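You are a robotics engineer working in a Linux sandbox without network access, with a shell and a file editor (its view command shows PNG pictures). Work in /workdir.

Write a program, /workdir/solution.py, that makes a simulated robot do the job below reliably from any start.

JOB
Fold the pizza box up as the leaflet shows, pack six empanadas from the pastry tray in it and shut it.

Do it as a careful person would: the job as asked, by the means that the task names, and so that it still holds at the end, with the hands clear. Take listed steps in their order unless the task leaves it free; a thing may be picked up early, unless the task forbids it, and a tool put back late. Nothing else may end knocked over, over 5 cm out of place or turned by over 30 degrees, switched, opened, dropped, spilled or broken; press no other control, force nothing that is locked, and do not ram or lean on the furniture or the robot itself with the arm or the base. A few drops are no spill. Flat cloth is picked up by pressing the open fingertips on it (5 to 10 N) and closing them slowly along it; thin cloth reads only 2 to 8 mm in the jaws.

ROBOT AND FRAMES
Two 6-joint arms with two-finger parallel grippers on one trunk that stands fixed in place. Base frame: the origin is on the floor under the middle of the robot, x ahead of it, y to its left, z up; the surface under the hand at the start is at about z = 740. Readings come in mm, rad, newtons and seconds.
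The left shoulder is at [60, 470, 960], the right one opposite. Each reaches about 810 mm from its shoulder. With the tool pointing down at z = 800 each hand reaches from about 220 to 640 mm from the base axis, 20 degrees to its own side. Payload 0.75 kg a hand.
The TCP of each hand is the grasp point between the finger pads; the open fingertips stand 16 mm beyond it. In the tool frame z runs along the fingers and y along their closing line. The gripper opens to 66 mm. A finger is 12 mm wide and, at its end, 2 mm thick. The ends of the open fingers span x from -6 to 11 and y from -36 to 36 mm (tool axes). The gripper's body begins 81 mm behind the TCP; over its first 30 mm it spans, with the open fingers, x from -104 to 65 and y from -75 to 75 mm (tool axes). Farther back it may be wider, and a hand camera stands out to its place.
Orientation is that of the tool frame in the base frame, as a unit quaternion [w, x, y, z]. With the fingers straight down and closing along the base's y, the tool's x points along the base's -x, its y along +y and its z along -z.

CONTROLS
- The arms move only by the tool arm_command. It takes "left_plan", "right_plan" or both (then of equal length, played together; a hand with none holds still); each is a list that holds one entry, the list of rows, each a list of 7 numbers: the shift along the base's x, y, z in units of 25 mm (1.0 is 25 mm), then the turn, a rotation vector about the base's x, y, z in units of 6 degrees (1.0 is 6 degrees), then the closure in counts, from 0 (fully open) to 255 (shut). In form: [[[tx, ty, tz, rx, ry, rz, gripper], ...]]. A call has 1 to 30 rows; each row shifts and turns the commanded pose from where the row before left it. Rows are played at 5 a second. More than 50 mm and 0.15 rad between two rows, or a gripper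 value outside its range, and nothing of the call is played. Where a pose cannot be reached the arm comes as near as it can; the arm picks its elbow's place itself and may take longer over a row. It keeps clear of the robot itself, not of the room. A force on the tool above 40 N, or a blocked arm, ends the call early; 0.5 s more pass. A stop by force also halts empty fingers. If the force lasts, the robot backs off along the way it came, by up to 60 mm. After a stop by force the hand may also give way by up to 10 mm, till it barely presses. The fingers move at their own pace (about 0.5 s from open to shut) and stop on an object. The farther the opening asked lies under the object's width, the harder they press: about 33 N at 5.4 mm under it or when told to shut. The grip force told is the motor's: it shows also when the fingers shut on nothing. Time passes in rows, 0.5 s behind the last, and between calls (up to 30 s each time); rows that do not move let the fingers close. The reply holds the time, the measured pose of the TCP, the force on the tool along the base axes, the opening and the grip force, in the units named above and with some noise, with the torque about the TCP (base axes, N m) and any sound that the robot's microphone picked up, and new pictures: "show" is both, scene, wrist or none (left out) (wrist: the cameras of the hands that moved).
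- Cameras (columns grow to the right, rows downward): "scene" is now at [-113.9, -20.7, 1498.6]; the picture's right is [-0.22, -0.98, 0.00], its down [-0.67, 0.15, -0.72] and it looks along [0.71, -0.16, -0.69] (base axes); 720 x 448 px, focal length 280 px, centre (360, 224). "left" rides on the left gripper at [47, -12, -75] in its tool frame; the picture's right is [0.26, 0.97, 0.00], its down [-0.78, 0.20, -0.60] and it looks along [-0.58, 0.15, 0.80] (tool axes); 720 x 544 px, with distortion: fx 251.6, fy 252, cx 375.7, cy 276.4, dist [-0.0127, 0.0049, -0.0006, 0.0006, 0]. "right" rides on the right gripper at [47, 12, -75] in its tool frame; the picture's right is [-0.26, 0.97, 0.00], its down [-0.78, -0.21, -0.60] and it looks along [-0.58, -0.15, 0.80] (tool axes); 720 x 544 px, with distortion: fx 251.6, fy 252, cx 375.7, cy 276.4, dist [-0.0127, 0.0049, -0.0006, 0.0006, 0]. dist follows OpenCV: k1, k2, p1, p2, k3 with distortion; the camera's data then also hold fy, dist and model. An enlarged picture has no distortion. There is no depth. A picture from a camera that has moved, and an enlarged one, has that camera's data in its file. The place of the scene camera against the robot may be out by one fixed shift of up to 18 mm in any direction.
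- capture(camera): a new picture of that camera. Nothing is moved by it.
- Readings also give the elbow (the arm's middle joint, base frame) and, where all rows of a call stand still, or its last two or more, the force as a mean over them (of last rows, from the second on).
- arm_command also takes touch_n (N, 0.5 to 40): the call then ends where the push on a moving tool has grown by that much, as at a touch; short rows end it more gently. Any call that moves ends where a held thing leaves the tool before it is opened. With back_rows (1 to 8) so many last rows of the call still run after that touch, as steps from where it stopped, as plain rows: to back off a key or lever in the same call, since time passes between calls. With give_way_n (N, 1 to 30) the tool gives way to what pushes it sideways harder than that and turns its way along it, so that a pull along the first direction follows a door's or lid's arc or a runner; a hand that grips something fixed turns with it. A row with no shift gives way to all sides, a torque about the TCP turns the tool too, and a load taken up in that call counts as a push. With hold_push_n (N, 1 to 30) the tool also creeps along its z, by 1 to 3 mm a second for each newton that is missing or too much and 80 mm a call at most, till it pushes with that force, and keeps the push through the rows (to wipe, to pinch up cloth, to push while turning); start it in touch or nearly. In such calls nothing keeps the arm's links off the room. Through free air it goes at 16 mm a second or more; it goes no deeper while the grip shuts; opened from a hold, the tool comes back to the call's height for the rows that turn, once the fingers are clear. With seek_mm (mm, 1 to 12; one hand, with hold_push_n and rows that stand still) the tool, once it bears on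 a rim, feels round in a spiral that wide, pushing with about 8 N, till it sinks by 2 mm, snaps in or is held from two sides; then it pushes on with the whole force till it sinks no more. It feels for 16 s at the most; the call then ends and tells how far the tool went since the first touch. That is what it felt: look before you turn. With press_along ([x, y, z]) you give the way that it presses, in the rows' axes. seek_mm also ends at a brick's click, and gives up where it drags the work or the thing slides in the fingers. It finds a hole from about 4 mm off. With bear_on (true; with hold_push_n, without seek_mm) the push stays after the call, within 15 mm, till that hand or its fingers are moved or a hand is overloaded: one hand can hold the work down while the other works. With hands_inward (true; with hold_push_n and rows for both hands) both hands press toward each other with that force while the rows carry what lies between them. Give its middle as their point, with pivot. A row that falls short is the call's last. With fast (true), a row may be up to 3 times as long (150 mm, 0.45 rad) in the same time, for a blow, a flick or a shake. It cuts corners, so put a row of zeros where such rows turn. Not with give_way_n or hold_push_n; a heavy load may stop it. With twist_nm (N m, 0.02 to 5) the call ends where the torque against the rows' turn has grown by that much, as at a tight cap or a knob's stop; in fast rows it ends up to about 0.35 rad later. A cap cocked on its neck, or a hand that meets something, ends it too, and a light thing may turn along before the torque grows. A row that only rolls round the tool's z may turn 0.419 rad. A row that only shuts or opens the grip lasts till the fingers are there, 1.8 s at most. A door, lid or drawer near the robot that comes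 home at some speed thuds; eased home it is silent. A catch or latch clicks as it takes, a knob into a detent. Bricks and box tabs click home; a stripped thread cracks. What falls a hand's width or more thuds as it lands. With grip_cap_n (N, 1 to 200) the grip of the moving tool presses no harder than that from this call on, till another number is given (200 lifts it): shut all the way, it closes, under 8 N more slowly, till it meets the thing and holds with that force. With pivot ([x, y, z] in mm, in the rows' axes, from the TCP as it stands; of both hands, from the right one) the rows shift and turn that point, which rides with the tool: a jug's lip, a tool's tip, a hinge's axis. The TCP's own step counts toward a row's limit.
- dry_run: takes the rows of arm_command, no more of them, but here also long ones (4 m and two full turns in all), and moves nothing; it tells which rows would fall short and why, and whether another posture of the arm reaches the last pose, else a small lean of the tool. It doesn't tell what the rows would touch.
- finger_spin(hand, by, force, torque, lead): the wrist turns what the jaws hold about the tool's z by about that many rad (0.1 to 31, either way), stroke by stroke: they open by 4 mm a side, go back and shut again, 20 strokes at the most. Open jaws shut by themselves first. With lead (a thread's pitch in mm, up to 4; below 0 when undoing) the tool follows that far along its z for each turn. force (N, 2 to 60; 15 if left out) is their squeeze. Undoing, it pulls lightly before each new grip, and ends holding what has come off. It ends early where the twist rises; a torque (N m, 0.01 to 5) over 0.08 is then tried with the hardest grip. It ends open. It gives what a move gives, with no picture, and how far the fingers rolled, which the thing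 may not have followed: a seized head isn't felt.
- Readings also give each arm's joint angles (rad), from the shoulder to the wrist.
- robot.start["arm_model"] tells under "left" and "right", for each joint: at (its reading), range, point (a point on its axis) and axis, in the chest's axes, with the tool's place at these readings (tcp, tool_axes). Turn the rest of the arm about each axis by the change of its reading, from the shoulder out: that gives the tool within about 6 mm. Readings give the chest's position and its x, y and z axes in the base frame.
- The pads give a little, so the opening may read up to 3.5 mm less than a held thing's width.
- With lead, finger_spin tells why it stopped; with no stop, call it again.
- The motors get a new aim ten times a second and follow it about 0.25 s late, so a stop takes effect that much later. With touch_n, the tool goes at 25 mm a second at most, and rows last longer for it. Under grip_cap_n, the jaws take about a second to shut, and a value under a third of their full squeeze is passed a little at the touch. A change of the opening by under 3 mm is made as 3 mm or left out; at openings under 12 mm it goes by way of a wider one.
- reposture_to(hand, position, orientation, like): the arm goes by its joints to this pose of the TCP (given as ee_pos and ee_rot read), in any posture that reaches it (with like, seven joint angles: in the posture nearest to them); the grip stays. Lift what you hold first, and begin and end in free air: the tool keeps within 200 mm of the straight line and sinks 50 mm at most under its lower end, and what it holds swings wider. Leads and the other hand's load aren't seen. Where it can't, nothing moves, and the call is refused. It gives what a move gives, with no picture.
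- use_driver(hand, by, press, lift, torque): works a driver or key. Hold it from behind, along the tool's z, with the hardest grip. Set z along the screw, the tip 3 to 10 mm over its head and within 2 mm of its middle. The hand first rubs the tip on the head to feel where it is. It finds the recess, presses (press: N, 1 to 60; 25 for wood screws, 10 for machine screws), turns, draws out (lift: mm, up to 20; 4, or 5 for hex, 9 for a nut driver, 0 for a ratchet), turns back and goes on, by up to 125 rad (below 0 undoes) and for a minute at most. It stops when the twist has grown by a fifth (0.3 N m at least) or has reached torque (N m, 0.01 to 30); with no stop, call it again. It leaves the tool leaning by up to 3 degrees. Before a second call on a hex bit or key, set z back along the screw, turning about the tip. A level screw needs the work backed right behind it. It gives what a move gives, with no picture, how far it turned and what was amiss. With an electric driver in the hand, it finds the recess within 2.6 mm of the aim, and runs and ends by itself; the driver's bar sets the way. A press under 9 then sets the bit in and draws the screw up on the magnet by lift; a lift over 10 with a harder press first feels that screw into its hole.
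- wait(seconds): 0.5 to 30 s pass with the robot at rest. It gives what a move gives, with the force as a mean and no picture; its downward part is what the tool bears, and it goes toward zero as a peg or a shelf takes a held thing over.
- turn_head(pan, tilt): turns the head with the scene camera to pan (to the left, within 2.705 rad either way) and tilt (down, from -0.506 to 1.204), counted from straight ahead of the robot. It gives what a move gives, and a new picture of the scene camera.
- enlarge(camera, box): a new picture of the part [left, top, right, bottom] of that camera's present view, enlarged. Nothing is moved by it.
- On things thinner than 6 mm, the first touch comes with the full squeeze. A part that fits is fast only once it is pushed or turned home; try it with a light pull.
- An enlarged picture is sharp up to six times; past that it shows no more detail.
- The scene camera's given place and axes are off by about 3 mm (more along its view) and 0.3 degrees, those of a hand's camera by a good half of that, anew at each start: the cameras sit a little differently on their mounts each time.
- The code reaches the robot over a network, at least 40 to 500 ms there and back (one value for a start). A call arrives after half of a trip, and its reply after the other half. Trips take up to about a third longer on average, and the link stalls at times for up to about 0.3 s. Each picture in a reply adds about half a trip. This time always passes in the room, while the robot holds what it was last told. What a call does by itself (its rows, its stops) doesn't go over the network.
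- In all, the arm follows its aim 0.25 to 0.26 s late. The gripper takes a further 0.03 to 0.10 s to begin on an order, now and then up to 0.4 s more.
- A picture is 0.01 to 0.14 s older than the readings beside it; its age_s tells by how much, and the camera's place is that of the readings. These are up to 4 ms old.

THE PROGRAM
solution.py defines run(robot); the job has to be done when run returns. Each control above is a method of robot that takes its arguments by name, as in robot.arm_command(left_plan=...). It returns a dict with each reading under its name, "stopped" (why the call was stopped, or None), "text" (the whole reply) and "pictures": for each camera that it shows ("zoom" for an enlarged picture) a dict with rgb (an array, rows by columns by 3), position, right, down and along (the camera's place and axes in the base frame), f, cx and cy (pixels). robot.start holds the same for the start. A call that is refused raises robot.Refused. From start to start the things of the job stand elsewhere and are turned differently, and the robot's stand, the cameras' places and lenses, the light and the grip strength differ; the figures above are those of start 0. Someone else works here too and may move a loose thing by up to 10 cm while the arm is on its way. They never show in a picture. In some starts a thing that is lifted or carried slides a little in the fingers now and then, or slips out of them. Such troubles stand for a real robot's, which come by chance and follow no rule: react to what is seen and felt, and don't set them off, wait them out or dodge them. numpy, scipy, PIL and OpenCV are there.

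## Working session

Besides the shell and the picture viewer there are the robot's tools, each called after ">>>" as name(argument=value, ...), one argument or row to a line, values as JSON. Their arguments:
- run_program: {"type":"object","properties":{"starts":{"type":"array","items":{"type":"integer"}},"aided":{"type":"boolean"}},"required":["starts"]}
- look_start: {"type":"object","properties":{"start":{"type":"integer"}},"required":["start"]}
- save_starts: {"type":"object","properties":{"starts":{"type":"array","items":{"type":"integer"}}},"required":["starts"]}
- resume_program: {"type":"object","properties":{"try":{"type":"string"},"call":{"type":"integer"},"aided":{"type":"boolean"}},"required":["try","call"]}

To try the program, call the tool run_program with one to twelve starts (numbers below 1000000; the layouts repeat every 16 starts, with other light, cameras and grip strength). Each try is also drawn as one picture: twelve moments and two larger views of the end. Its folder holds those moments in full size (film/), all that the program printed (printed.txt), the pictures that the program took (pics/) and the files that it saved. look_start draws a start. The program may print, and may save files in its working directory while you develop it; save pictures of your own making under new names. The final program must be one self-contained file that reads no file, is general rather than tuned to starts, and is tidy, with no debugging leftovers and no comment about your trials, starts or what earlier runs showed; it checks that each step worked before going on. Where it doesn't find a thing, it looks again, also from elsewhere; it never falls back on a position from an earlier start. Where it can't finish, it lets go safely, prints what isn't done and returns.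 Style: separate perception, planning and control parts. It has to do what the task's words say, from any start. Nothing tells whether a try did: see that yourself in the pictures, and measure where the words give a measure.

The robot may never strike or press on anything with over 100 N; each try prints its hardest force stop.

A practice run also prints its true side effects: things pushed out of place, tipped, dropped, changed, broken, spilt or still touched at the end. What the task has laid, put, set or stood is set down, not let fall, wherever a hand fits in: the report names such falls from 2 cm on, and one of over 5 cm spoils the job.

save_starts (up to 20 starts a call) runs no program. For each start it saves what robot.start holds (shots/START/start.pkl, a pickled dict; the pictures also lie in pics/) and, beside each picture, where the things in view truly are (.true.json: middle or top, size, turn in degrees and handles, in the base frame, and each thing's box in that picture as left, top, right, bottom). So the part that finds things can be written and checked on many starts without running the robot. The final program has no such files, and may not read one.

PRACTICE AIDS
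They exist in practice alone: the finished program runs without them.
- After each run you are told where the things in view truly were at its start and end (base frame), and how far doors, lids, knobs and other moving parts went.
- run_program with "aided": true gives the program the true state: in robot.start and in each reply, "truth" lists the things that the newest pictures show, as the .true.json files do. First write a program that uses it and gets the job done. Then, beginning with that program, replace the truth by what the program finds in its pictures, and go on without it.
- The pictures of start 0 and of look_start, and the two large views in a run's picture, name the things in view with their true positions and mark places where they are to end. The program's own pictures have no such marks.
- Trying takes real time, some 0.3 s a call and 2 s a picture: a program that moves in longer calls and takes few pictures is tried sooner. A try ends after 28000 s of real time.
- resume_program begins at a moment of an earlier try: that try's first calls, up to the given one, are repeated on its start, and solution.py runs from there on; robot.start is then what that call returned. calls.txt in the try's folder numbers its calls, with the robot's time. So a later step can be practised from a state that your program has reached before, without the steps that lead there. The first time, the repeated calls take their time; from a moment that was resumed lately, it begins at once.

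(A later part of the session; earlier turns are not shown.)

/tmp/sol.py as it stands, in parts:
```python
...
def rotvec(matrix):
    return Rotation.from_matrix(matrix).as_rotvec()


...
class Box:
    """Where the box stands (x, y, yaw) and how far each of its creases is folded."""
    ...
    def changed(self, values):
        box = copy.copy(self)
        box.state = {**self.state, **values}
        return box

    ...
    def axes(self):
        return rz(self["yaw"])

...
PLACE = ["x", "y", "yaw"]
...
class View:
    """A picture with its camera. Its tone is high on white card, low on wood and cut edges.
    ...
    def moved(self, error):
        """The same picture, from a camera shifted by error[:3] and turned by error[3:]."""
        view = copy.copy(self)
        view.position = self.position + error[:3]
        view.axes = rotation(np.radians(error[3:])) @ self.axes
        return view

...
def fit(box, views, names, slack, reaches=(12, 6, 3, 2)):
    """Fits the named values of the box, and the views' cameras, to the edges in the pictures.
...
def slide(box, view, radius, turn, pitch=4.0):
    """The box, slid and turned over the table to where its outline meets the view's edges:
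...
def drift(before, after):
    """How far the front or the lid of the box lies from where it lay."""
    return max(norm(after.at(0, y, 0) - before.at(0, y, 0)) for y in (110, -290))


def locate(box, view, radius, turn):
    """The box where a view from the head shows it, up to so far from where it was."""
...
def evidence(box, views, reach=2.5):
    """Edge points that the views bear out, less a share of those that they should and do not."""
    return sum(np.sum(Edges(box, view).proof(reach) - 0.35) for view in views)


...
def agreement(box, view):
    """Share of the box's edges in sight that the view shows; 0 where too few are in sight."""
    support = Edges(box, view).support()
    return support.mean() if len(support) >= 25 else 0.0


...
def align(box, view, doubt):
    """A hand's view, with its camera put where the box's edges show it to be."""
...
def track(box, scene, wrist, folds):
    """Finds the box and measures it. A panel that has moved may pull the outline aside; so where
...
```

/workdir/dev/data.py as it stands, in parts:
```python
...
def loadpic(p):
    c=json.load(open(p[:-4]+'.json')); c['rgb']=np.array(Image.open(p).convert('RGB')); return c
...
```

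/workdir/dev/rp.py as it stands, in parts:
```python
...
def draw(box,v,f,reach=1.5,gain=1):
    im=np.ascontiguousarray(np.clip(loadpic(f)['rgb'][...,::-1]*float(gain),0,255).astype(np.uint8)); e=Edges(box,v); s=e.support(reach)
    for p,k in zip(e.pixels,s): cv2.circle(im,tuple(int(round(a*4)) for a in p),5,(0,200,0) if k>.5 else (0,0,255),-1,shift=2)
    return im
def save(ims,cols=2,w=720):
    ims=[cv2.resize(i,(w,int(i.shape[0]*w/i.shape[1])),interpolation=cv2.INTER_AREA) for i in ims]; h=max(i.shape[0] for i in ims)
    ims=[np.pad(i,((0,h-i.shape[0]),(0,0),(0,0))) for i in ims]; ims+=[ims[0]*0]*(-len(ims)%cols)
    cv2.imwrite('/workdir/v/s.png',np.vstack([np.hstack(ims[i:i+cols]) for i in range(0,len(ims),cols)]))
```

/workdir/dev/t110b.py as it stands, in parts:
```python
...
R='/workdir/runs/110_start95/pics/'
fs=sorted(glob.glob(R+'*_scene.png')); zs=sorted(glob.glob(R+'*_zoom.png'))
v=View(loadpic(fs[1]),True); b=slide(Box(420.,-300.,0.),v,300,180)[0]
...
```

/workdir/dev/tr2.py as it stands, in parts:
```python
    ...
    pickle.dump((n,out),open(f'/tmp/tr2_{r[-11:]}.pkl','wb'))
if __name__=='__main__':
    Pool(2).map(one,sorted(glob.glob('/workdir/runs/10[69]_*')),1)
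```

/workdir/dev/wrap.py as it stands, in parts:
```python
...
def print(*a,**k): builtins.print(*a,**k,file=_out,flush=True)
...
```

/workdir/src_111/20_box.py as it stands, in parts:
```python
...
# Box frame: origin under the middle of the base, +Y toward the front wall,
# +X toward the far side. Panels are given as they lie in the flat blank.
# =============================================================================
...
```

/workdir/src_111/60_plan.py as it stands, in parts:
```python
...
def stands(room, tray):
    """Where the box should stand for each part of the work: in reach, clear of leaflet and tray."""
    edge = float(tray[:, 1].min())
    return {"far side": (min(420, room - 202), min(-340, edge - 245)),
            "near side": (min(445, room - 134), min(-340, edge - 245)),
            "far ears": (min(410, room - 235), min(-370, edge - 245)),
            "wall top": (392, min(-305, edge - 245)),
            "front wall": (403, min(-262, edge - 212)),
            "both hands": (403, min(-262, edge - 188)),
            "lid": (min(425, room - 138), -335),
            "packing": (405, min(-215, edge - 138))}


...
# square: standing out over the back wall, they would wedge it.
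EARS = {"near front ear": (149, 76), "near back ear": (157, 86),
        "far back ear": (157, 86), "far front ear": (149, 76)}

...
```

>>> run_program(
  starts=[95,100,101,102,103,104,105,106,107,108,109,110],
)

```text
start 95: the program ran to its end; ended at 2921 s after 1248 calls; force stops 4, the hardest at 42 N; side effects: none; picture: runs/111_start95/film.png
truly, at the start (base frame, mm): pizza box middle [368.0, -260.0, 741.0], turned 168.0 degrees; empanada middle [444.0, 197.0, 758.0], turned -95.0 degrees; pizza box inside top [368.0, -261.0, 743.0], turned 168.0 degrees; empanada middle [347.0, 92.0, 758.0], turned -94.0 degrees; empanada middle [361.0, 207.0, 758.0], turned -99.0 degrees; empanada middle [279.0, 218.0, 758.0], turned -93.0 degrees; empanada middle [429.0, 82.0, 758.0], turned -101.0 degrees; empanada middle [264.0, 103.0, 758.0], turned -100.0 degrees; pastry tray middle [354.0, 150.0, 746.0], turned -97.0 degrees; pizza box front wall middle [397.0, -126.0, 741.0], turned to -0.0 degrees (shut 90.0, open 0.0); pizza box wall top middle [402.0, -99.0, 741.0], turned to -0.0 degrees (shut 90.0, open 0.0); pizza box inner wall middle [408.0, -72.0, 741.0], turned to 0.0 degrees (shut 90.0, open 0.0); pizza box right front ear middle [249.0, -93.0, 741.0], turned to 0.0 degrees (shut 90.0, open 0.0); pizza box right side middle [220.0, -228.0, 741.0], turned to 0.0 degrees (shut 90.0, open 0.0); pizza box left front ear middle [544.0, -157.0, 741.0], turned to 0.0 degrees (shut 90.0, open 0.0); pizza box left side middle [516.0, -291.0, 741.0], turned to 0.0 degrees (shut 90.0, open 0.0)
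truly, at the end (base frame, mm): pizza box middle [404.0, -220.0, 741.0], turned 176.0 degrees; empanada middle [456.0, -165.0, 757.0], turned 176.0 degrees; empanada middle [352.0, -154.0, 757.0], turned 175.0 degrees
truly, parts that move: pizza box front wall turns from 90 (shut) to 0 (open) degrees: -0 at the start, -0.1 to 91 on the way, 89.5 at the end; pizza box wall top turns from 90 (shut) to 0 (open) degrees: -0 at the start, -0 to 110.5 on the way, 83 at the end; pizza box inner wall turns from 90 (shut) to 0 (open) degrees: 0 at the start, -1.1 to 109 on the way, 96.2 at the end; pizza box right front ear turns from 90 (shut) to 0 (open) degrees: 0 at the start, -20.8 to 148 on the way, 89.6 at the end; pizza box right side turns from 90 (shut) to 0 (open) degrees: 0 at the start, 0 to 143.5 on the way, 89.5 at the end; pizza box left front ear turns from 90 (shut) to 0 (open) degrees: 0 at the start, -20.9 to 148.6 on the way, 89.6 at the end; pizza box left side turns from 90 (shut) to 0 (open) degrees: 0 at the start, 0 to 143.5 on the way, 89.5 at the end; pizza box left lid wing turns from 90 (shut) to 0 (open) degrees: 0 at the start, 0 to 161.5 on the way, 95.2 at the end
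The box is folded, holds six empanadas and is shut.

start 100: the program ran to its end; ended at 2513 s after 1194 calls; force stops 1, the hardest at 46 N; side effects: none; picture: runs/111_start100/film.png
truly, at the start (base frame, mm): pizza box middle [472.0, -325.0, 741.0], turned -169.0 degrees; empanada middle [582.0, 160.0, 758.0], turned -93.0 degrees; pizza box inside top [473.0, -327.0, 743.0], turned -169.0 degrees; empanada middle [500.0, 168.0, 758.0], turned -97.0 degrees; empanada middle [406.0, 60.0, 758.0], turned -98.0 degrees; empanada middle [489.0, 52.0, 758.0], turned -92.0 degrees; empanada middle [571.0, 44.0, 758.0], turned -99.0 degrees; empanada middle [417.0, 175.0, 758.0], turned -91.0 degrees; pizza box front wall middle [446.0, -192.0, 741.0], turned to -0.0 degrees (shut 90.0, open 0.0); pizza box wall top middle [440.0, -164.0, 741.0], turned to -0.0 degrees (shut 90.0, open 0.0); pizza box right front ear middle [297.0, -220.0, 741.0], turned to 0.0 degrees (shut 90.0, open 0.0); pizza box inner wall middle [435.0, -138.0, 741.0], turned to 0.0 degrees (shut 90.0, open 0.0); pizza box right side middle [324.0, -355.0, 741.0], turned to 0.0 degrees (shut 90.0, open 0.0); pizza box left front ear middle [594.0, -161.0, 741.0], turned to 0.0 degrees (shut 90.0, open 0.0); pizza box left side middle [621.0, -296.0, 741.0], turned to 0.0 degrees (shut 90.0, open 0.0); pizza box back wall middle [499.0, -459.0, 741.0], turned to -0.0 degrees (shut 90.0, open 0.0)
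truly, at the end (base frame, mm): pizza box middle [409.0, -212.0, 741.0], turned -178.0 degrees; empanada middle [463.0, -216.0, 757.0], turned 3.0 degrees; empanada middle [361.0, -219.0, 757.0], turned 0.0 degrees; empanada middle [463.0, -151.0, 757.0], turned 1.0 degrees; empanada middle [358.0, -155.0, 757.0], turned 1.0 degrees
truly, parts that move: pizza box front wall turns from 90 (shut) to 0 (open) degrees: -0 at the start, -0.1 to 90.9 on the way, 89.5 at the end; pizza box wall top turns from 90 (shut) to 0 (open) degrees: -0 at the start, -0 to 108.5 on the way, 82.1 at the end; pizza box right front ear turns from 90 (shut) to 0 (open) degrees: 0 at the start, -25.6 to 148.7 on the way, 89.6 at the end; pizza box inner wall turns from 90 (shut) to 0 (open) degrees: 0 at the start, -1.1 to 109.2 on the way, 97 at the end; pizza box right side turns from 90 (shut) to 0 (open) degrees: 0 at the start, -0.1 to 145.3 on the way, 90.9 at the end; pizza box left front ear turns from 90 (shut) to 0 (open) degrees: 0 at the start, -19.5 to 149.1 on the way, 89.6 at the end; pizza box left side turns from 90 (shut) to 0 (open) degrees: 0 at the start, 0 to 143 on the way, 90.6 at the end; pizza box back wall turns from 90 (shut) to 0 (open) degrees: -0 at the start, -0.2 to 91.1 on the way, 87.6 at the end
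The box is folded, holds six empanadas and is shut.

start 101: the program ran to its end; ended at 2313 s after 1094 calls; force stops 0; side effects: none; picture: runs/111_start101/film.png
truly, at the start (base frame, mm): pizza box middle [397.0, -354.0, 741.0], turned 180.0 degrees; empanada middle [448.0, -16.0, 758.0], turned -89.0 degrees; pizza box inside top [397.0, -356.0, 743.0], turned 180.0 degrees; empanada middle [531.0, -18.0, 758.0], turned -96.0 degrees; empanada middle [368.0, 102.0, 758.0], turned -88.0 degrees; empanada middle [365.0, -13.0, 758.0], turned -95.0 degrees; empanada middle [534.0, 98.0, 758.0], turned -90.0 degrees; empanada middle [451.0, 100.0, 758.0], turned -94.0 degrees; pastry tray middle [450.0, 42.0, 746.0], turned -92.0 degrees; pizza box front wall middle [397.0, -218.0, 741.0], turned to -0.0 degrees (shut 90.0, open 0.0); pizza box wall top middle [397.0, -190.0, 741.0], turned to -0.0 degrees (shut 90.0, open 0.0); pizza box left side middle [548.0, -355.0, 741.0], turned to 0.0 degrees (shut 90.0, open 0.0); pizza box inner wall middle [397.0, -163.0, 741.0], turned to 0.0 degrees (shut 90.0, open 0.0); pizza box right side middle [245.0, -354.0, 741.0], turned to 0.0 degrees (shut 90.0, open 0.0); pizza box back wall middle [396.0, -491.0, 741.0], turned to -0.0 degrees (shut 90.0, open 0.0); pizza box left front ear middle [548.0, -217.0, 741.0], turned to 0.0 degrees (shut 90.0, open 0.0)
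truly, at the end (base frame, mm): pizza box middle [407.0, -218.0, 741.0], turned 172.0 degrees; empanada middle [455.0, -228.0, 757.0], turned -9.0 degrees; empanada middle [355.0, -214.0, 757.0], turned -8.0 degrees; empanada middle [463.0, -167.0, 757.0], turned 170.0 degrees; empanada middle [363.0, -151.0, 757.0], turned 173.0 degrees
truly, parts that move: pizza box front wall turns from 90 (shut) to 0 (open) degrees: -0 at the start, -0.1 to 91.6 on the way, 89.5 at the end; pizza box wall top turns from 90 (shut) to 0 (open) degrees: -0 at the start, -0 to 106.9 on the way, 81.9 at the end; pizza box left side turns from 90 (shut) to 0 (open) degrees: 0 at the start, 0 to 144.7 on the way, 88.8 at the end; pizza box inner wall turns from 90 (shut) to 0 (open) degrees: 0 at the start, -1 to 109 on the way, 97.2 at the end; pizza box right side turns from 90 (shut) to 0 (open) degrees: 0 at the start, 0 to 144.5 on the way, 88.8 at the end; pizza box back wall turns from 90 (shut) to 0 (open) degrees: -0 at the start, -0.2 to 91 on the way, 87.1 at the end; pizza box left front ear turns from 90 (shut) to 0 (open) degrees: 0 at the start, -24.1 to 149.4 on the way, 89.6 at the end; pizza box right lid wing turns from 90 (shut) to 0 (open) degrees: 0 at the start, 0 to 162.5 on the way, 96.5 at the end
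The box is folded, holds six empanadas and is shut.

start 102: the program ran to its end; ended at 2022 s after 943 calls; force stops 1, the hardest at 40 N; side effects: none; picture: runs/111_start102/film.png
truly, at the start (base frame, mm): pizza box middle [403.0, -372.0, 741.0], turned -178.0 degrees; empanada middle [327.0, -11.0, 758.0], turned -92.0 degrees; pizza box inside top [403.0, -374.0, 743.0], turned -178.0 degrees; empanada middle [421.0, 96.0, 758.0], turned -93.0 degrees; empanada middle [256.0, 112.0, 758.0], turned -91.0 degrees; empanada middle [410.0, -19.0, 758.0], turned -99.0 degrees; empanada middle [338.0, 104.0, 758.0], turned -97.0 degrees; empanada middle [245.0, -3.0, 758.0], turned -98.0 degrees; pastry tray middle [333.0, 46.0, 746.0], turned -95.0 degrees; pizza box front wall middle [398.0, -236.0, 741.0], turned to -0.0 degrees (shut 90.0, open 0.0); pizza box wall top middle [397.0, -208.0, 741.0], turned to -0.0 degrees (shut 90.0, open 0.0); pizza box inner wall middle [396.0, -181.0, 741.0], turned to 0.0 degrees (shut 90.0, open 0.0); pizza box right front ear middle [247.0, -240.0, 741.0], turned to 0.0 degrees (shut 90.0, open 0.0); pizza box right side middle [251.0, -378.0, 741.0], turned to 0.0 degrees (shut 90.0, open 0.0); pizza box left front ear middle [549.0, -230.0, 741.0], turned to 0.0 degrees (shut 90.0, open 0.0); pizza box left side middle [554.0, -367.0, 741.0], turned to 0.0 degrees (shut 90.0, open 0.0)
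truly, at the end (base frame, mm): pizza box middle [417.0, -211.0, 741.0], turned 177.0 degrees; empanada middle [465.0, -216.0, 757.0], turned 177.0 degrees; empanada middle [364.0, -211.0, 757.0], turned -4.0 degrees; empanada middle [469.0, -157.0, 757.0], turned 176.0 degrees; empanada middle [364.0, -150.0, 757.0], turned 175.0 degrees
truly, parts that move: pizza box front wall turns from 90 (shut) to 0 (open) degrees: -0 at the start, -0.1 to 91 on the way, 89.5 at the end; pizza box wall top turns from 90 (shut) to 0 (open) degrees: -0 at the start, -0 to 106.1 on the way, 82.4 at the end; pizza box inner wall turns from 90 (shut) to 0 (open) degrees: 0 at the start, 0 to 109 on the way, 96.7 at the end; pizza box right front ear turns from 90 (shut) to 0 (open) degrees: 0 at the start, -27.9 to 148.4 on the way, 89.6 at the end; pizza box right side turns from 90 (shut) to 0 (open) degrees: 0 at the start, 0 to 146.4 on the way, 88.8 at the end; pizza box left front ear turns from 90 (shut) to 0 (open) degrees: 0 at the start, -17.7 to 148.3 on the way, 89.6 at the end; pizza box left side turns from 90 (shut) to 0 (open) degrees: 0 at the start, 0 to 142.4 on the way, 88.8 at the end; pizza box right lid wing turns from 90 (shut) to 0 (open) degrees: 0 at the start, 0 to 161.9 on the way, 95 at the end
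The box is folded, holds six empanadas and is shut.

start 103: the program ran to its end; ended at 2763 s after 1304 calls; force stops 0; side effects: none; picture: runs/111_start103/film.png
truly, at the start (base frame, mm): pizza box middle [409.0, -211.0, 741.0], turned 172.0 degrees; empanada middle [394.0, 256.0, 758.0], turned -90.0 degrees; pizza box inside top [409.0, -213.0, 743.0], turned 172.0 degrees; empanada middle [481.0, 143.0, 758.0], turned -92.0 degrees; empanada middle [476.0, 259.0, 758.0], turned -86.0 degrees; empanada middle [398.0, 140.0, 758.0], turned -85.0 degrees; empanada middle [315.0, 137.0, 758.0], turned -91.0 degrees; empanada middle [311.0, 253.0, 758.0], turned -84.0 degrees; pizza box right front ear middle [278.0, -55.0, 741.0], turned to 0.0 degrees (shut 90.0, open 0.0); pizza box front wall middle [427.0, -76.0, 741.0], turned to -0.0 degrees (shut 90.0, open 0.0); pizza box wall top middle [431.0, -48.0, 741.0], turned to -0.0 degrees (shut 90.0, open 0.0); pizza box inner wall middle [434.0, -21.0, 741.0], turned to 0.0 degrees (shut 90.0, open 0.0); pizza box right side middle [259.0, -191.0, 741.0], turned to 0.0 degrees (shut 90.0, open 0.0); pastry tray middle [396.0, 198.0, 746.0], turned -88.0 degrees; pizza box left front ear middle [577.0, -95.0, 741.0], turned to 0.0 degrees (shut 90.0, open 0.0); pizza box left side middle [559.0, -231.0, 741.0], turned to 0.0 degrees (shut 90.0, open 0.0)
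truly, at the end (base frame, mm): pizza box middle [409.0, -199.0, 741.0], turned -179.0 degrees; empanada middle [459.0, -141.0, 757.0], turned -2.0 degrees; empanada middle [357.0, -142.0, 757.0], turned 1.0 degrees
truly, parts that move: pizza box right front ear turns from 90 (shut) to 0 (open) degrees: 0 at the start, -25.2 to 148.9 on the way, 89.6 at the end; pizza box front wall turns from 90 (shut) to 0 (open) degrees: -0 at the start, -0.1 to 91 on the way, 89.5 at the end; pizza box wall top turns from 90 (shut) to 0 (open) degrees: -0 at the start, -0 to 106.6 on the way, 81.8 at the end; pizza box inner wall turns from 90 (shut) to 0 (open) degrees: 0 at the start, -1.1 to 109.1 on the way, 97.3 at the end; pizza box right side turns from 90 (shut) to 0 (open) degrees: 0 at the start, 0 to 145.1 on the way, 88.8 at the end; pizza box left front ear turns from 90 (shut) to 0 (open) degrees: 0 at the start, -21.4 to 148.5 on the way, 89.6 at the end; pizza box left side turns from 90 (shut) to 0 (open) degrees: 0 at the start, 0 to 143.8 on the way, 88.8 at the end; pizza box left lid wing turns from 90 (shut) to 0 (open) degrees: 0 at the start, 0 to 160.7 on the way, 96.2 at the end
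The box is folded, holds six empanadas and is shut.

start 104: the program ran to its end; ended at 2064 s after 976 calls; force stops 1, the hardest at 42 N; side effects: none; picture: runs/111_start104/film.png
truly, at the start (base frame, mm): pizza box middle [361.0, -353.0, 741.0], turned -178.0 degrees; empanada middle [468.0, 103.0, 758.0], turned -85.0 degrees; pizza box inside top [361.0, -354.0, 743.0], turned -178.0 degrees; empanada middle [392.0, -17.0, 758.0], turned -84.0 degrees; empanada middle [303.0, 94.0, 758.0], turned -83.0 degrees; empanada middle [385.0, 98.0, 758.0], turned -89.0 degrees; empanada middle [475.0, -13.0, 758.0], turned -91.0 degrees; empanada middle [309.0, -22.0, 758.0], turned -90.0 degrees; pizza box front wall middle [356.0, -217.0, 741.0], turned to -0.0 degrees (shut 90.0, open 0.0); pizza box wall top middle [355.0, -189.0, 741.0], turned to -0.0 degrees (shut 90.0, open 0.0); pizza box inner wall middle [354.0, -161.0, 741.0], turned to 0.0 degrees (shut 90.0, open 0.0); pizza box left front ear middle [507.0, -210.0, 741.0], turned to 0.0 degrees (shut 90.0, open 0.0); pizza box right front ear middle [205.0, -221.0, 741.0], turned to 0.0 degrees (shut 90.0, open 0.0); pastry tray middle [389.0, 41.0, 746.0], turned -87.0 degrees; pizza box left side middle [512.0, -347.0, 741.0], turned to 0.0 degrees (shut 90.0, open 0.0); pizza box right side middle [210.0, -358.0, 741.0], turned to 0.0 degrees (shut 90.0, open 0.0)
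truly, at the end (base frame, mm): pizza box middle [409.0, -204.0, 741.0], turned -175.0 degrees; empanada middle [454.0, -143.0, 757.0], turned -175.0 degrees; empanada middle [349.0, -149.0, 757.0], turned -176.0 degrees
truly, parts that move: pizza box front wall turns from 90 (shut) to 0 (open) degrees: -0 at the start, -0.1 to 91.2 on the way, 89.5 at the end; pizza box wall top turns from 90 (shut) to 0 (open) degrees: -0 at the start, -0 to 104.5 on the way, 82.2 at the end; pizza box inner wall turns from 90 (shut) to 0 (open) degrees: 0 at the start, 0 to 109.2 on the way, 96.9 at the end; pizza box left front ear turns from 90 (shut) to 0 (open) degrees: 0 at the start, -11.5 to 148.6 on the way, 89.6 at the end; pizza box right front ear turns from 90 (shut) to 0 (open) degrees: 0 at the start, -21.8 to 148.6 on the way, 89.6 at the end; pizza box left side turns from 90 (shut) to 0 (open) degrees: 0 at the start, 0 to 140.1 on the way, 89.4 at the end; pizza box right side turns from 90 (shut) to 0 (open) degrees: 0 at the start, 0 to 143.9 on the way, 90.3 at the end; pizza box lid turns from 90 (shut) to 0 (open) degrees: 0 at the start, -2.8 to 94.1 on the way, 94.1 at the end
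The box is folded, holds six empanadas and is shut.

start 105: the program ran to its end; ended at 2654 s after 1196 calls; force stops 0; side effects: none; picture: runs/111_start105/film.png
truly, at the start (base frame, mm): pizza box middle [373.0, -314.0, 741.0], turned 172.0 degrees; empanada middle [408.0, 30.0, 758.0], turned -97.0 degrees; pizza box inside top [373.0, -315.0, 743.0], turned 172.0 degrees; empanada middle [414.0, 146.0, 758.0], turned -91.0 degrees; empanada middle [248.0, 155.0, 758.0], turned -89.0 degrees; empanada middle [325.0, 34.0, 758.0], turned -90.0 degrees; empanada middle [331.0, 150.0, 758.0], turned -95.0 degrees; empanada middle [242.0, 39.0, 758.0], turned -96.0 degrees; pastry tray middle [328.0, 92.0, 746.0], turned -93.0 degrees; pizza box right front ear middle [243.0, -157.0, 741.0], turned to 0.0 degrees (shut 90.0, open 0.0); pizza box front wall middle [392.0, -179.0, 741.0], turned to -0.0 degrees (shut 90.0, open 0.0); pizza box wall top middle [396.0, -151.0, 741.0], turned to -0.0 degrees (shut 90.0, open 0.0); pizza box inner wall middle [400.0, -124.0, 741.0], turned to 0.0 degrees (shut 90.0, open 0.0); pizza box right side middle [224.0, -293.0, 741.0], turned to 0.0 degrees (shut 90.0, open 0.0); pizza box left front ear middle [542.0, -198.0, 741.0], turned to 0.0 degrees (shut 90.0, open 0.0); pizza box left side middle [523.0, -335.0, 741.0], turned to 0.0 degrees (shut 90.0, open 0.0)
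truly, at the end (base frame, mm): pizza box middle [422.0, -207.0, 741.0], turned 180.0 degrees; empanada middle [476.0, -149.0, 757.0], turned -179.0 degrees; empanada middle [365.0, -148.0, 757.0], turned 178.0 degrees
truly, parts that move: pizza box right front ear turns from 90 (shut) to 0 (open) degrees: 0 at the start, -20.5 to 148.1 on the way, 89.6 at the end; pizza box front wall turns from 90 (shut) to 0 (open) degrees: -0 at the start, -0.1 to 92.2 on the way, 89.5 at the end; pizza box wall top turns from 90 (shut) to 0 (open) degrees: -0 at the start, -0 to 98.5 on the way, 83.1 at the end; pizza box inner wall turns from 90 (shut) to 0 (open) degrees: 0 at the start, -0.9 to 109.1 on the way, 96 at the end; pizza box right side turns from 90 (shut) to 0 (open) degrees: 0 at the start, 0 to 143.4 on the way, 88.8 at the end; pizza box left front ear turns from 90 (shut) to 0 (open) degrees: 0 at the start, -14.4 to 147.9 on the way, 89.6 at the end; pizza box left side turns from 90 (shut) to 0 (open) degrees: 0 at the start, 0 to 141.5 on the way, 88.8 at the end; pizza box lid turns from 90 (shut) to 0 (open) degrees: 0 at the start, -2.8 to 93.6 on the way, 93.6 at the end
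The box is folded, holds six empanadas and is shut.

start 106: the program ran to its end; ended at 2483 s after 1141 calls; force stops 1, the hardest at 47 N; side effects: none; picture: runs/111_start106/film.png
truly, at the start (base frame, mm): pizza box middle [466.0, -323.0, 741.0], turned -163.0 degrees; empanada middle [339.0, 34.0, 758.0], turned 170.0 degrees; pizza box inside top [467.0, -325.0, 743.0], turned -163.0 degrees; empanada middle [347.0, 116.0, 758.0], turned 177.0 degrees; empanada middle [471.0, 187.0, 758.0], turned 178.0 degrees; empanada middle [454.0, 22.0, 758.0], turned 176.0 degrees; empanada middle [356.0, 199.0, 758.0], turned 171.0 degrees; empanada middle [463.0, 105.0, 758.0], turned 172.0 degrees; pastry tray middle [405.0, 110.0, 746.0], turned 174.0 degrees; pizza box inner wall middle [411.0, -140.0, 741.0], turned to 0.0 degrees (shut 90.0, open 0.0); pizza box right front ear middle [282.0, -235.0, 741.0], turned to 0.0 degrees (shut 90.0, open 0.0); pizza box wall top middle [419.0, -166.0, 741.0], turned to -0.0 degrees (shut 90.0, open 0.0); pizza box front wall middle [427.0, -193.0, 741.0], turned to -0.0 degrees (shut 90.0, open 0.0); pizza box right side middle [321.0, -367.0, 741.0], turned to 0.0 degrees (shut 90.0, open 0.0); pizza box left front ear middle [571.0, -148.0, 741.0], turned to 0.0 degrees (shut 90.0, open 0.0); pizza box left side middle [611.0, -280.0, 741.0], turned to 0.0 degrees (shut 90.0, open 0.0)
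truly, at the end (base frame, mm): pizza box middle [401.0, -208.0, 741.0], turned -176.0 degrees; empanada middle [448.0, -143.0, 757.0], turned -177.0 degrees; empanada middle [346.0, -149.0, 757.0], turned -176.0 degrees
truly, parts that move: pizza box inner wall turns from 90 (shut) to 0 (open) degrees: 0 at the start, -1.2 to 108.4 on the way, 95.1 at the end; pizza box right front ear turns from 90 (shut) to 0 (open) degrees: 0 at the start, -23.9 to 148.2 on the way, 89.6 at the end; pizza box wall top turns from 90 (shut) to 0 (open) degrees: -0 at the start, -0 to 109.9 on the way, 84 at the end; pizza box front wall turns from 90 (shut) to 0 (open) degrees: -0 at the start, -0.2 to 90.9 on the way, 89.4 at the end; pizza box right side turns from 90 (shut) to 0 (open) degrees: 0 at the start, 0 to 144.7 on the way, 89.8 at the end; pizza box left front ear turns from 90 (shut) to 0 (open) degrees: 0 at the start, -10.2 to 148.2 on the way, 89.6 at the end; pizza box left side turns from 90 (shut) to 0 (open) degrees: 0 at the start, 0 to 139.5 on the way, 89.8 at the end; pizza box right lid wing turns from 90 (shut) to 0 (open) degrees: 0 at the start, 0 to 159.4 on the way, 95.3 at the end
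The box is folded, holds six empanadas and is shut.

start 107: the program ran to its end; ended at 2506 s after 1138 calls; force stops 0; side effects: none; picture: runs/111_start107/film.png
truly, at the start (base frame, mm): pizza box middle [484.0, -330.0, 741.0], turned 177.0 degrees; empanada middle [588.0, 171.0, 758.0], turned -89.0 degrees; pizza box inside top [484.0, -331.0, 743.0], turned 177.0 degrees; empanada middle [422.0, 175.0, 758.0], turned -87.0 degrees; empanada middle [505.0, 173.0, 758.0], turned -93.0 degrees; empanada middle [502.0, 57.0, 758.0], turned -88.0 degrees; empanada middle [419.0, 59.0, 758.0], turned -94.0 degrees; empanada middle [585.0, 55.0, 758.0], turned -95.0 degrees; pizza box right front ear middle [342.0, -184.0, 741.0], turned to 0.0 degrees (shut 90.0, open 0.0); pizza box right side middle [334.0, -321.0, 741.0], turned to 0.0 degrees (shut 90.0, open 0.0); pizza box front wall middle [492.0, -194.0, 741.0], turned to -0.0 degrees (shut 90.0, open 0.0); pizza box wall top middle [494.0, -166.0, 741.0], turned to -0.0 degrees (shut 90.0, open 0.0); pizza box inner wall middle [496.0, -139.0, 741.0], turned to 0.0 degrees (shut 90.0, open 0.0); pastry tray middle [504.0, 115.0, 746.0], turned -91.0 degrees; pizza box right back ear middle [326.0, -456.0, 741.0], turned to 0.0 degrees (shut 90.0, open 0.0); pizza box left front ear middle [643.0, -201.0, 741.0], turned to 0.0 degrees (shut 90.0, open 0.0)
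truly, at the end (base frame, mm): pizza box middle [417.0, -200.0, 741.0], turned 177.0 degrees; empanada middle [470.0, -148.0, 757.0], turned -2.0 degrees; empanada middle [371.0, -141.0, 757.0], turned -2.0 degrees
truly, parts that move: pizza box right front ear turns from 90 (shut) to 0 (open) degrees: 0 at the start, -26.8 to 148.4 on the way, 89.6 at the end; pizza box right side turns from 90 (shut) to 0 (open) degrees: 0 at the start, -0.1 to 145.7 on the way, 89.4 at the end; pizza box front wall turns from 90 (shut) to 0 (open) degrees: -0 at the start, -0.1 to 91.2 on the way, 89.5 at the end; pizza box wall top turns from 90 (shut) to 0 (open) degrees: -0 at the start, -0 to 98.7 on the way, 81.4 at the end; pizza box inner wall turns from 90 (shut) to 0 (open) degrees: 0 at the start, -0.1 to 109.1 on the way, 97.7 at the end; pizza box right back ear turns from 90 (shut) to 0 (open) degrees: 0 at the start, -26.8 to 154.6 on the way, 89.4 at the end; pizza box left front ear turns from 90 (shut) to 0 (open) degrees: 0 at the start, -14.6 to 148.7 on the way, 89.6 at the end; pizza box right lid wing turns from 90 (shut) to 0 (open) degrees: 0 at the start, 0 to 163.9 on the way, 96.4 at the end
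The box is folded, holds six empanadas and is shut.

start 108: the program ran to its end; ended at 1557 s after 672 calls; force stops 0; side effects: none; picture: runs/111_start108/film.png
truly, at the start (base frame, mm): pizza box middle [320.0, -305.0, 741.0], turned -171.0 degrees; empanada middle [403.0, 53.0, 758.0], turned -94.0 degrees; pizza box inside top [320.0, -307.0, 743.0], turned -171.0 degrees; empanada middle [320.0, 170.0, 758.0], turned -92.0 degrees; empanada middle [237.0, 54.0, 758.0], turned -93.0 degrees; empanada middle [320.0, 54.0, 758.0], turned -87.0 degrees; empanada middle [237.0, 170.0, 758.0], turned -86.0 degrees; empanada middle [403.0, 169.0, 758.0], turned -88.0 degrees; pastry tray middle [321.0, 112.0, 746.0], turned -90.0 degrees; pizza box left side middle [469.0, -281.0, 741.0], turned to 0.0 degrees (shut 90.0, open 0.0); pizza box left front ear middle [446.0, -145.0, 741.0], turned to 0.0 degrees (shut 90.0, open 0.0); pizza box front wall middle [298.0, -171.0, 741.0], turned to -0.0 degrees (shut 90.0, open 0.0); pizza box left back ear middle [491.0, -415.0, 741.0], turned to 0.0 degrees (shut 90.0, open 0.0); pizza box wall top middle [293.0, -143.0, 741.0], turned to -0.0 degrees (shut 90.0, open 0.0); pizza box leaflet middle [701.0, -227.0, 873.0], turned -96.0 degrees; pizza box inner wall middle [289.0, -116.0, 741.0], turned to 0.0 degrees (shut 90.0, open 0.0)
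truly, at the end (base frame, mm): pizza box middle [405.0, -186.0, 742.0], turned -178.0 degrees; empanada middle [403.0, 53.0, 758.0], turned -94.0 degrees; pizza box inside top [405.0, -188.0, 743.0], turned -178.0 degrees; empanada middle [320.0, 170.0, 758.0], turned -92.0 degrees; empanada middle [237.0, 54.0, 758.0], turned -93.0 degrees; empanada middle [320.0, 54.0, 758.0], turned -87.0 degrees; empanada middle [237.0, 170.0, 758.0], turned -86.0 degrees; empanada middle [403.0, 169.0, 758.0], turned -88.0 degrees; pizza box left front ear middle [504.0, -72.0, 771.0], turned to 83.9 degrees (shut 90.0, open 0.0); pizza box inner wall middle [401.0, -17.0, 781.0], turned to 11.1 degrees (shut 90.0, open 0.0); pizza box front wall middle [402.0, -51.0, 747.0], turned to 12.0 degrees (shut 90.0, open 0.0); pizza box wall top middle [401.0, -25.0, 755.0], turned to 51.4 degrees (shut 90.0, open 0.0); pizza box left side middle [536.0, -183.0, 766.0], turned to 79.9 degrees (shut 90.0, open 0.0); pizza box right front ear middle [304.0, -79.0, 767.0], turned to 87.1 degrees (shut 90.0, open 0.0); pizza box right side middle [278.0, -190.0, 766.0], turned to 87.2 degrees (shut 90.0, open 0.0); pizza box left back ear middle [512.0, -291.0, 770.0], turned to 91.0 degrees (shut 90.0, open 0.0)
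truly, parts that move: pizza box left side turns from 90 (shut) to 0 (open) degrees: 0 at the start, 0 to 137.9 on the way, 79.9 at the end; pizza box left front ear turns from 90 (shut) to 0 (open) degrees: 0 at the start, -7 to 148.3 on the way, 83.9 at the end; pizza box front wall turns from 90 (shut) to 0 (open) degrees: -0 at the start, -0.1 to 73.5 on the way, 12 at the end; pizza box left back ear turns from 90 (shut) to 0 (open) degrees: 0 at the start, -7 to 156.4 on the way, 91 at the end; pizza box wall top turns from 90 (shut) to 0 (open) degrees: -0 at the start, -0 to 99.3 on the way, 51.4 at the end; pizza box inner wall turns from 90 (shut) to 0 (open) degrees: 0 at the start, -1 to 27.8 on the way, 11.1 at the end; pizza box lid flap turns from 90 (shut) to 0 (open) degrees: 0 at the start, 0 to 0 on the way, 0 at the end; pizza box lid turns from 90 (shut) to 0 (open) degrees: 0 at the start, 0 to 0.2 on the way, 0 at the end
Stopped, as the front wall's tabs do not click home. Not done: folding the front wall up and over and locking its tabs; folding the flap and raising the back wall; folding the wings in; packing six empanadas; shutting the lid

start 109: the program ran to its end; ended at 2374 s after 1080 calls; force stops 0; side effects: none; picture: runs/111_start109/film.png
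truly, at the start (base frame, mm): pizza box middle [311.0, -311.0, 741.0], turned -176.0 degrees; empanada middle [258.0, 29.0, 758.0], turned -90.0 degrees; pizza box inside top [311.0, -313.0, 743.0], turned -176.0 degrees; empanada middle [423.0, 37.0, 758.0], turned -91.0 degrees; empanada middle [341.0, 33.0, 758.0], turned -84.0 degrees; empanada middle [335.0, 149.0, 758.0], turned -89.0 degrees; empanada middle [418.0, 153.0, 758.0], turned -85.0 degrees; empanada middle [252.0, 145.0, 758.0], turned -83.0 degrees; pizza box front wall middle [302.0, -175.0, 741.0], turned to -0.0 degrees (shut 90.0, open 0.0); pizza box wall top middle [300.0, -148.0, 741.0], turned to -0.0 degrees (shut 90.0, open 0.0); pizza box inner wall middle [298.0, -120.0, 741.0], turned to 0.0 degrees (shut 90.0, open 0.0); pizza box left front ear middle [452.0, -164.0, 741.0], turned to 0.0 degrees (shut 90.0, open 0.0); pastry tray middle [338.0, 91.0, 746.0], turned -87.0 degrees; pizza box left side middle [462.0, -301.0, 741.0], turned to 0.0 degrees (shut 90.0, open 0.0); pizza box right side middle [160.0, -322.0, 741.0], turned to 0.0 degrees (shut 90.0, open 0.0); pizza box leaflet middle [670.0, -225.0, 873.0], turned -94.0 degrees
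truly, at the end (base frame, mm): pizza box middle [417.0, -200.0, 741.0], turned 176.0 degrees; empanada middle [472.0, -208.0, 757.0], turned -2.0 degrees; empanada middle [368.0, -201.0, 757.0], turned -2.0 degrees; empanada middle [473.0, -148.0, 757.0], turned 176.0 degrees; empanada middle [366.0, -138.0, 757.0], turned 175.0 degrees
truly, parts that move: pizza box front wall turns from 90 (shut) to 0 (open) degrees: -0 at the start, -0.1 to 90.6 on the way, 89.5 at the end; pizza box wall top turns from 90 (shut) to 0 (open) degrees: -0 at the start, -0 to 105.6 on the way, 82.3 at the end; pizza box inner wall turns from 90 (shut) to 0 (open) degrees: 0 at the start, -0.1 to 108.9 on the way, 96.8 at the end; pizza box left front ear turns from 90 (shut) to 0 (open) degrees: 0 at the start, -30.9 to 149 on the way, 89.6 at the end; pizza box left side turns from 90 (shut) to 0 (open) degrees: 0 at the start, 0 to 147.4 on the way, 89.8 at the end; pizza box right side turns from 90 (shut) to 0 (open) degrees: 0 at the start, 0 to 147.8 on the way, 89.8 at the end; pizza box lid turns from 90 (shut) to 0 (open) degrees: 0 at the start, -2.7 to 93.9 on the way, 93.9 at the end; pizza box left lid wing turns from 90 (shut) to 0 (open) degrees: 0 at the start, 0 to 158.9 on the way, 94.9 at the end
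The box is folded, holds six empanadas and is shut.

start 110: the program ran to its end; ended at 2242 s after 1099 calls; force stops 0; side effects: none; picture: runs/111_start110/film.png
truly, at the start (base frame, mm): pizza box middle [383.0, -276.0, 741.0], turned 173.0 degrees; empanada middle [395.0, 81.0, 758.0], turned -105.0 degrees; pizza box inside top [383.0, -278.0, 743.0], turned 173.0 degrees; empanada middle [255.0, 228.0, 758.0], turned -97.0 degrees; empanada middle [337.0, 211.0, 758.0], turned -103.0 degrees; empanada middle [232.0, 114.0, 758.0], turned -104.0 degrees; empanada middle [314.0, 98.0, 758.0], turned -98.0 degrees; empanada middle [418.0, 195.0, 758.0], turned -99.0 degrees; pizza box right front ear middle [249.0, -122.0, 741.0], turned to 0.0 degrees (shut 90.0, open 0.0); pizza box front wall middle [399.0, -141.0, 741.0], turned to -0.0 degrees (shut 90.0, open 0.0); pizza box wall top middle [402.0, -113.0, 741.0], turned to -0.0 degrees (shut 90.0, open 0.0); pastry tray middle [326.0, 154.0, 746.0], turned -101.0 degrees; pizza box inner wall middle [406.0, -86.0, 741.0], turned to 0.0 degrees (shut 90.0, open 0.0); pizza box right side middle [233.0, -259.0, 741.0], turned to 0.0 degrees (shut 90.0, open 0.0); pizza box left front ear middle [549.0, -157.0, 741.0], turned to 0.0 degrees (shut 90.0, open 0.0); pizza box right back ear middle [218.0, -394.0, 741.0], turned to 0.0 degrees (shut 90.0, open 0.0)
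truly, at the end (base frame, mm): pizza box middle [424.0, -212.0, 741.0], turned -178.0 degrees; empanada middle [476.0, -151.0, 757.0], turned -177.0 degrees; empanada middle [369.0, -154.0, 757.0], turned 179.0 degrees
truly, parts that move: pizza box right front ear turns from 90 (shut) to 0 (open) degrees: 0 at the start, -23.3 to 148.5 on the way, 89.6 at the end; pizza box front wall turns from 90 (shut) to 0 (open) degrees: -0 at the start, -0.1 to 90.7 on the way, 89.5 at the end; pizza box wall top turns from 90 (shut) to 0 (open) degrees: -0 at the start, -0 to 106.8 on the way, 82 at the end; pizza box inner wall turns from 90 (shut) to 0 (open) degrees: 0 at the start, -1.1 to 108.8 on the way, 97.1 at the end; pizza box right side turns from 90 (shut) to 0 (open) degrees: 0 at the start, 0 to 144.4 on the way, 90.5 at the end; pizza box left front ear turns from 90 (shut) to 0 (open) degrees: 0 at the start, -21.1 to 149 on the way, 89.6 at the end; pizza box right back ear turns from 90 (shut) to 0 (open) degrees: 0 at the start, -23.2 to 154.2 on the way, 99.6 at the end; pizza box lid turns from 90 (shut) to 0 (open) degrees: 0 at the start, -2.9 to 94.2 on the way, 94.2 at the end
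The box is folded, holds six empanadas and is shut.
```

```bash
cd /workdir; md5sum solution.py; ls runs/111_start108/pics | grep png | tail -110 | tr '\n' ' '; echo; awk 'NR>300{printf "%s:%s ",$1,substr($4,1,3)}' runs/111_start108/calls.txt | sed 's/[0-9]*:arm /./g'
```

```text
d99fbff5cb2c59aab53a6b543e17b74a  solution.py
213_zoom.png 214_right.png 225_zoom.png 226_right.png 237_zoom.png 238_right.png 249_zoom.png 250_right.png 252_zoom.png 253_right.png 263_zoom.png 264_right.png 266_zoom.png 267_right.png 277_zoom.png 278_right.png 280_zoom.png 284_zoom.png 287_zoom.png 288_right.png 297_zoom.png 298_right.png 301_zoom.png 302_right.png 311_zoom.png 312_right.png 313_zoom.png 316_zoom.png 320_zoom.png 322_zoom.png 323_right.png 334_zoom.png 335_right.png 345_zoom.png 346_right.png 357_zoom.png 358_right.png 368_zoom.png 369_right.png 380_zoom.png 381_right.png 392_zoom.png 393_right.png 395_zoom.png 399_zoom.png 408_left.png 409_zoom.png 411_left.png 412_zoom.png 415_left.png 416_zoom.png 418_left.png 419_zoom.png 422_left.png 423_zoom.png 425_left.png 426_zoom.png 428_left.png 429_zoom.png 432_zoom.png 433_right.png 444_zoom.png 445_right.png 455_zoom.png 456_right.png 459_zoom.png 460_right.png 469_zoom.png 470_left.png 479_zoom.png 487_zoom.png 491_zoom.png 492_right.png 506_zoom.png 507_right.png 518_zoom.png 522_zoom.png 523_right.png 537_zoom.png 538_right.png 549_zoom.png 553_zoom.png 554_right.png 568_zoom.png 569_right.png 580_zoom.png 584_zoom.png 585_right.png 599_zoom.png 600_right.png 611_zoom.png 614_zoom.png 615_right.png 630_zoom.png 631_right.png 642_zoom.png 645_zoom.png 646_right.png 661_zoom.png 662_right.png 673_zoom.png 676_zoom.png 677_right.png 691_zoom.png 692_right.png 704_zoom.png 707_zoom.png 708_right.png 722_zoom.png 723_right.png 
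301:enl 302:cap .....308:wai ...312:enl 313:cap .....319:wai ...323:enl 324:cap .....330:wai ...334:enl 335:cap .....341:wai ...345:enl 346:cap .348:enl ...352:enl .......360:cap 361:enl .363:cap 364:enl ..367:cap 368:enl .370:cap 371:enl .373:cap 374:enl .376:cap 377:enl .379:cap 380:enl ..383:enl 384:cap .....390:wai ...394:enl 395:cap .....401:wai ...405:enl 406:cap ..409:enl 410:cap .......418:enl 419:cap ........428:enl .......436:enl ..439:enl 440:cap .............454:enl 455:cap ..........466:enl ..469:enl 470:cap .............484:enl 485:cap ..........496:enl ..499:enl 500:cap .............514:enl 515:cap ..........526:enl ..529:enl 530:cap .............544:enl 545:cap ..........556:enl ..559:enl 560:cap .............574:enl 575:cap ..........586:enl ..589:enl 590:cap .............604:enl 605:cap ..........616:enl ..619:enl 620:cap .............634:enl 635:cap ..........646:enl ..649:enl 650:cap .............664:enl 665:cap .......
```

View /workdir/runs/111_start108/film.png

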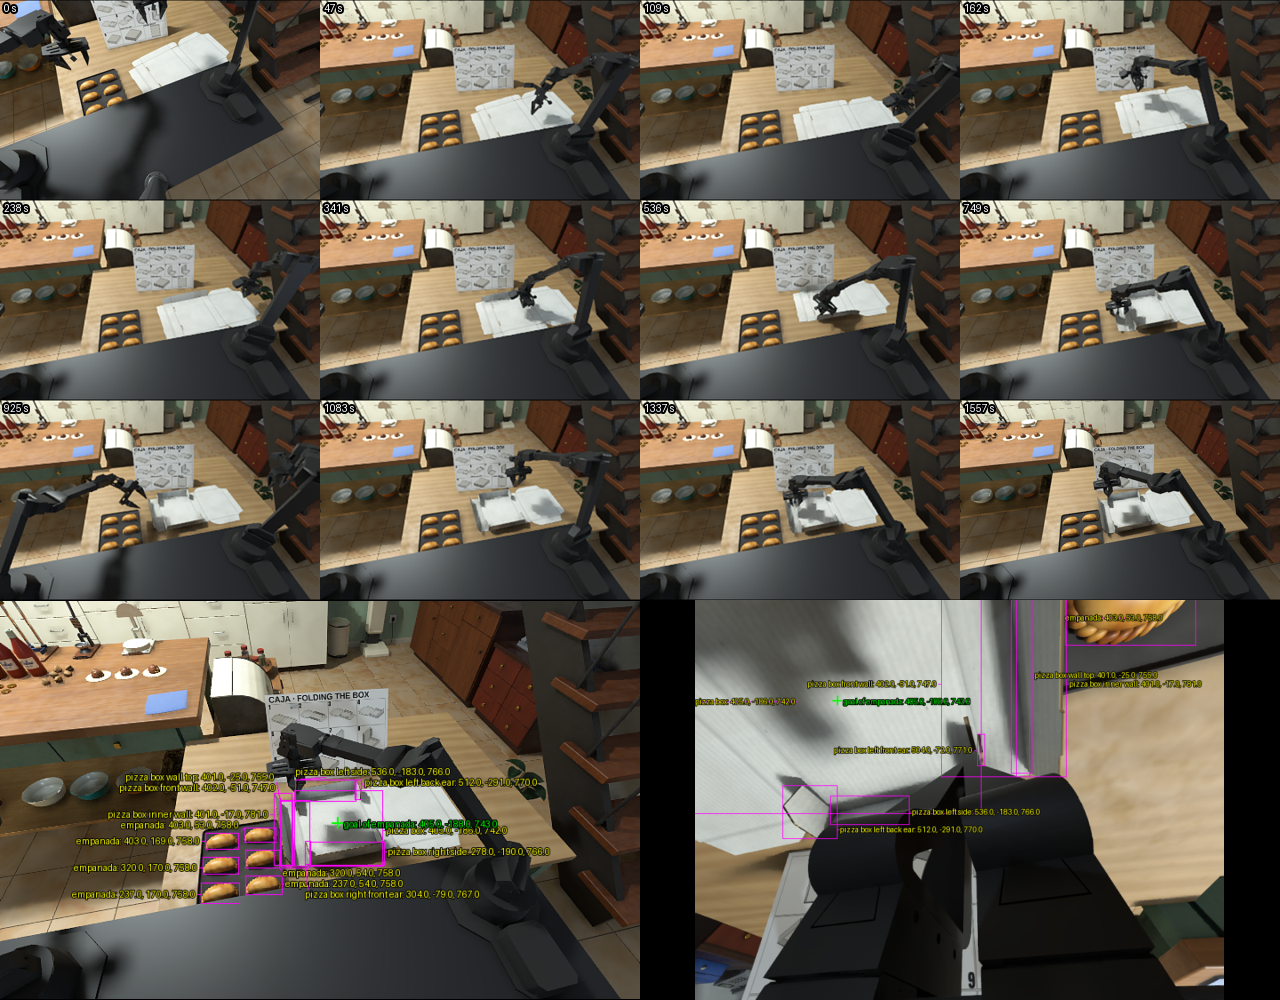

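```bash
cd /workdir/dev && cat > t111.py <<'E'
from rp import *
R='/workdir/runs/111_start108/pics/'
fs=sorted(glob.glob(R+'*_scene.png')); zs=sorted(glob.glob(R+'*_zoom.png'))
v=View(loadpic(fs[1]),True); b=slide(Box(420.,-300.,0.),v,300,180)[0]
z=View(loadpic(zs[0]),True); b,(seen,)=fit(b,[z],PLACE,[(10,.3)],(10,5,3,2,2))
err=np.r_[seen.position-z.position,np.degrees(rotvec(seen.axes@z.axes.T))]; print(err,agreement(b,seen))
box=Box(400,-262,1).changed({'far side':82,'near side':87,'far front ear':84,'near front ear':87.3,'front wall':0,'far back ear':90,'near back ear':90,'wall top':64})
if __name__=='__main__':
  ims=[]
  for n in '432 444 455'.split():
    f=R+n+'_zoom.png'; s=View(loadpic(f),True).moved(err); wf=R+f'{int(n)+1}_right.png'
    box=locate(box,s,120,30); w=align(box,View(loadpic(wf)),6)
    A=np.arange(-3,70,3.)
    print(' scene',[int(evidence(box.changed({'front wall':a}),[s])) for a in A]); print(' wrist',[int(evidence(box.changed({'front wall':a}),[w])) for a in A])
    b2,w=track(box,s,w,[{'front wall':np.arange(-3,126,3.)}]); print(n,np.array([b2[k] for k in PLACE+['front wall']]),round(agreement(b2,s),2),round(agreement(b2,w),2), round(drift(box,b2),1)); box=b2
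    ims+=[draw(b2,s,f),draw(b2,w,wf)]
  ims=ims[::2]+ims[1::2]+[cv2.imread(R+n+'_zoom.png') for n in ('469','479','487')]
  save(ims,3,640)
E
python3 t111.py
```

```text
[ 0.2  0.   2.  -0.1  0.1  0. ] 0.835483
 scene [133, 145, 176, 179, 148, 158, 153, 145, 151, 133, 123, 112, 97, 88, 81, 79, 78, 78, 89, 93, 91, 93, 90, 87, 85]
 wrist [-2, 9, -9, -18, -21, -21, -23, -23, -15, -9, -11, -21, -24, -24, -45, -62, -61, -58, -54, -52, -44, -44, -45, -49, -48]
432 [ 415.7 -246.3    2.1    4.4] 0.65 0.3 0.2
 scene [127, 126, 126, 130, 134, 144, 143, 172, 141, 163, 137, 104, 113, 143, 152, 136, 110, 106, 116, 113, 109, 108, 107, 105, 101]
 wrist [-7, -9, -7, -9, -10, -12, -13, -13, -13, -14, -14, -14, -6, -9, -11, -17, -17, -36, -34, -32, -33, -32, -35, -36, -36]
444 [ 414.2 -246.3    2.2   17.3] 0.62 0.22 0.3
 scene [130, 130, 130, 129, 137, 143, 133, 116, 130, 133, 104, 71, 127, 177, 169, 153, 104, 105, 115, 119, 116, 116, 113, 107, 109]
 wrist [-14, -15, -15, -17, -18, -19, -20, -21, -18, -5, -12, -12, -14, -20, -40, -39, -27, -21, -27, -25, -23, -29, -33, -35, -35]
455 [ 413.1 -254.4    2.    35.5] 0.51 0.22 0.1
```

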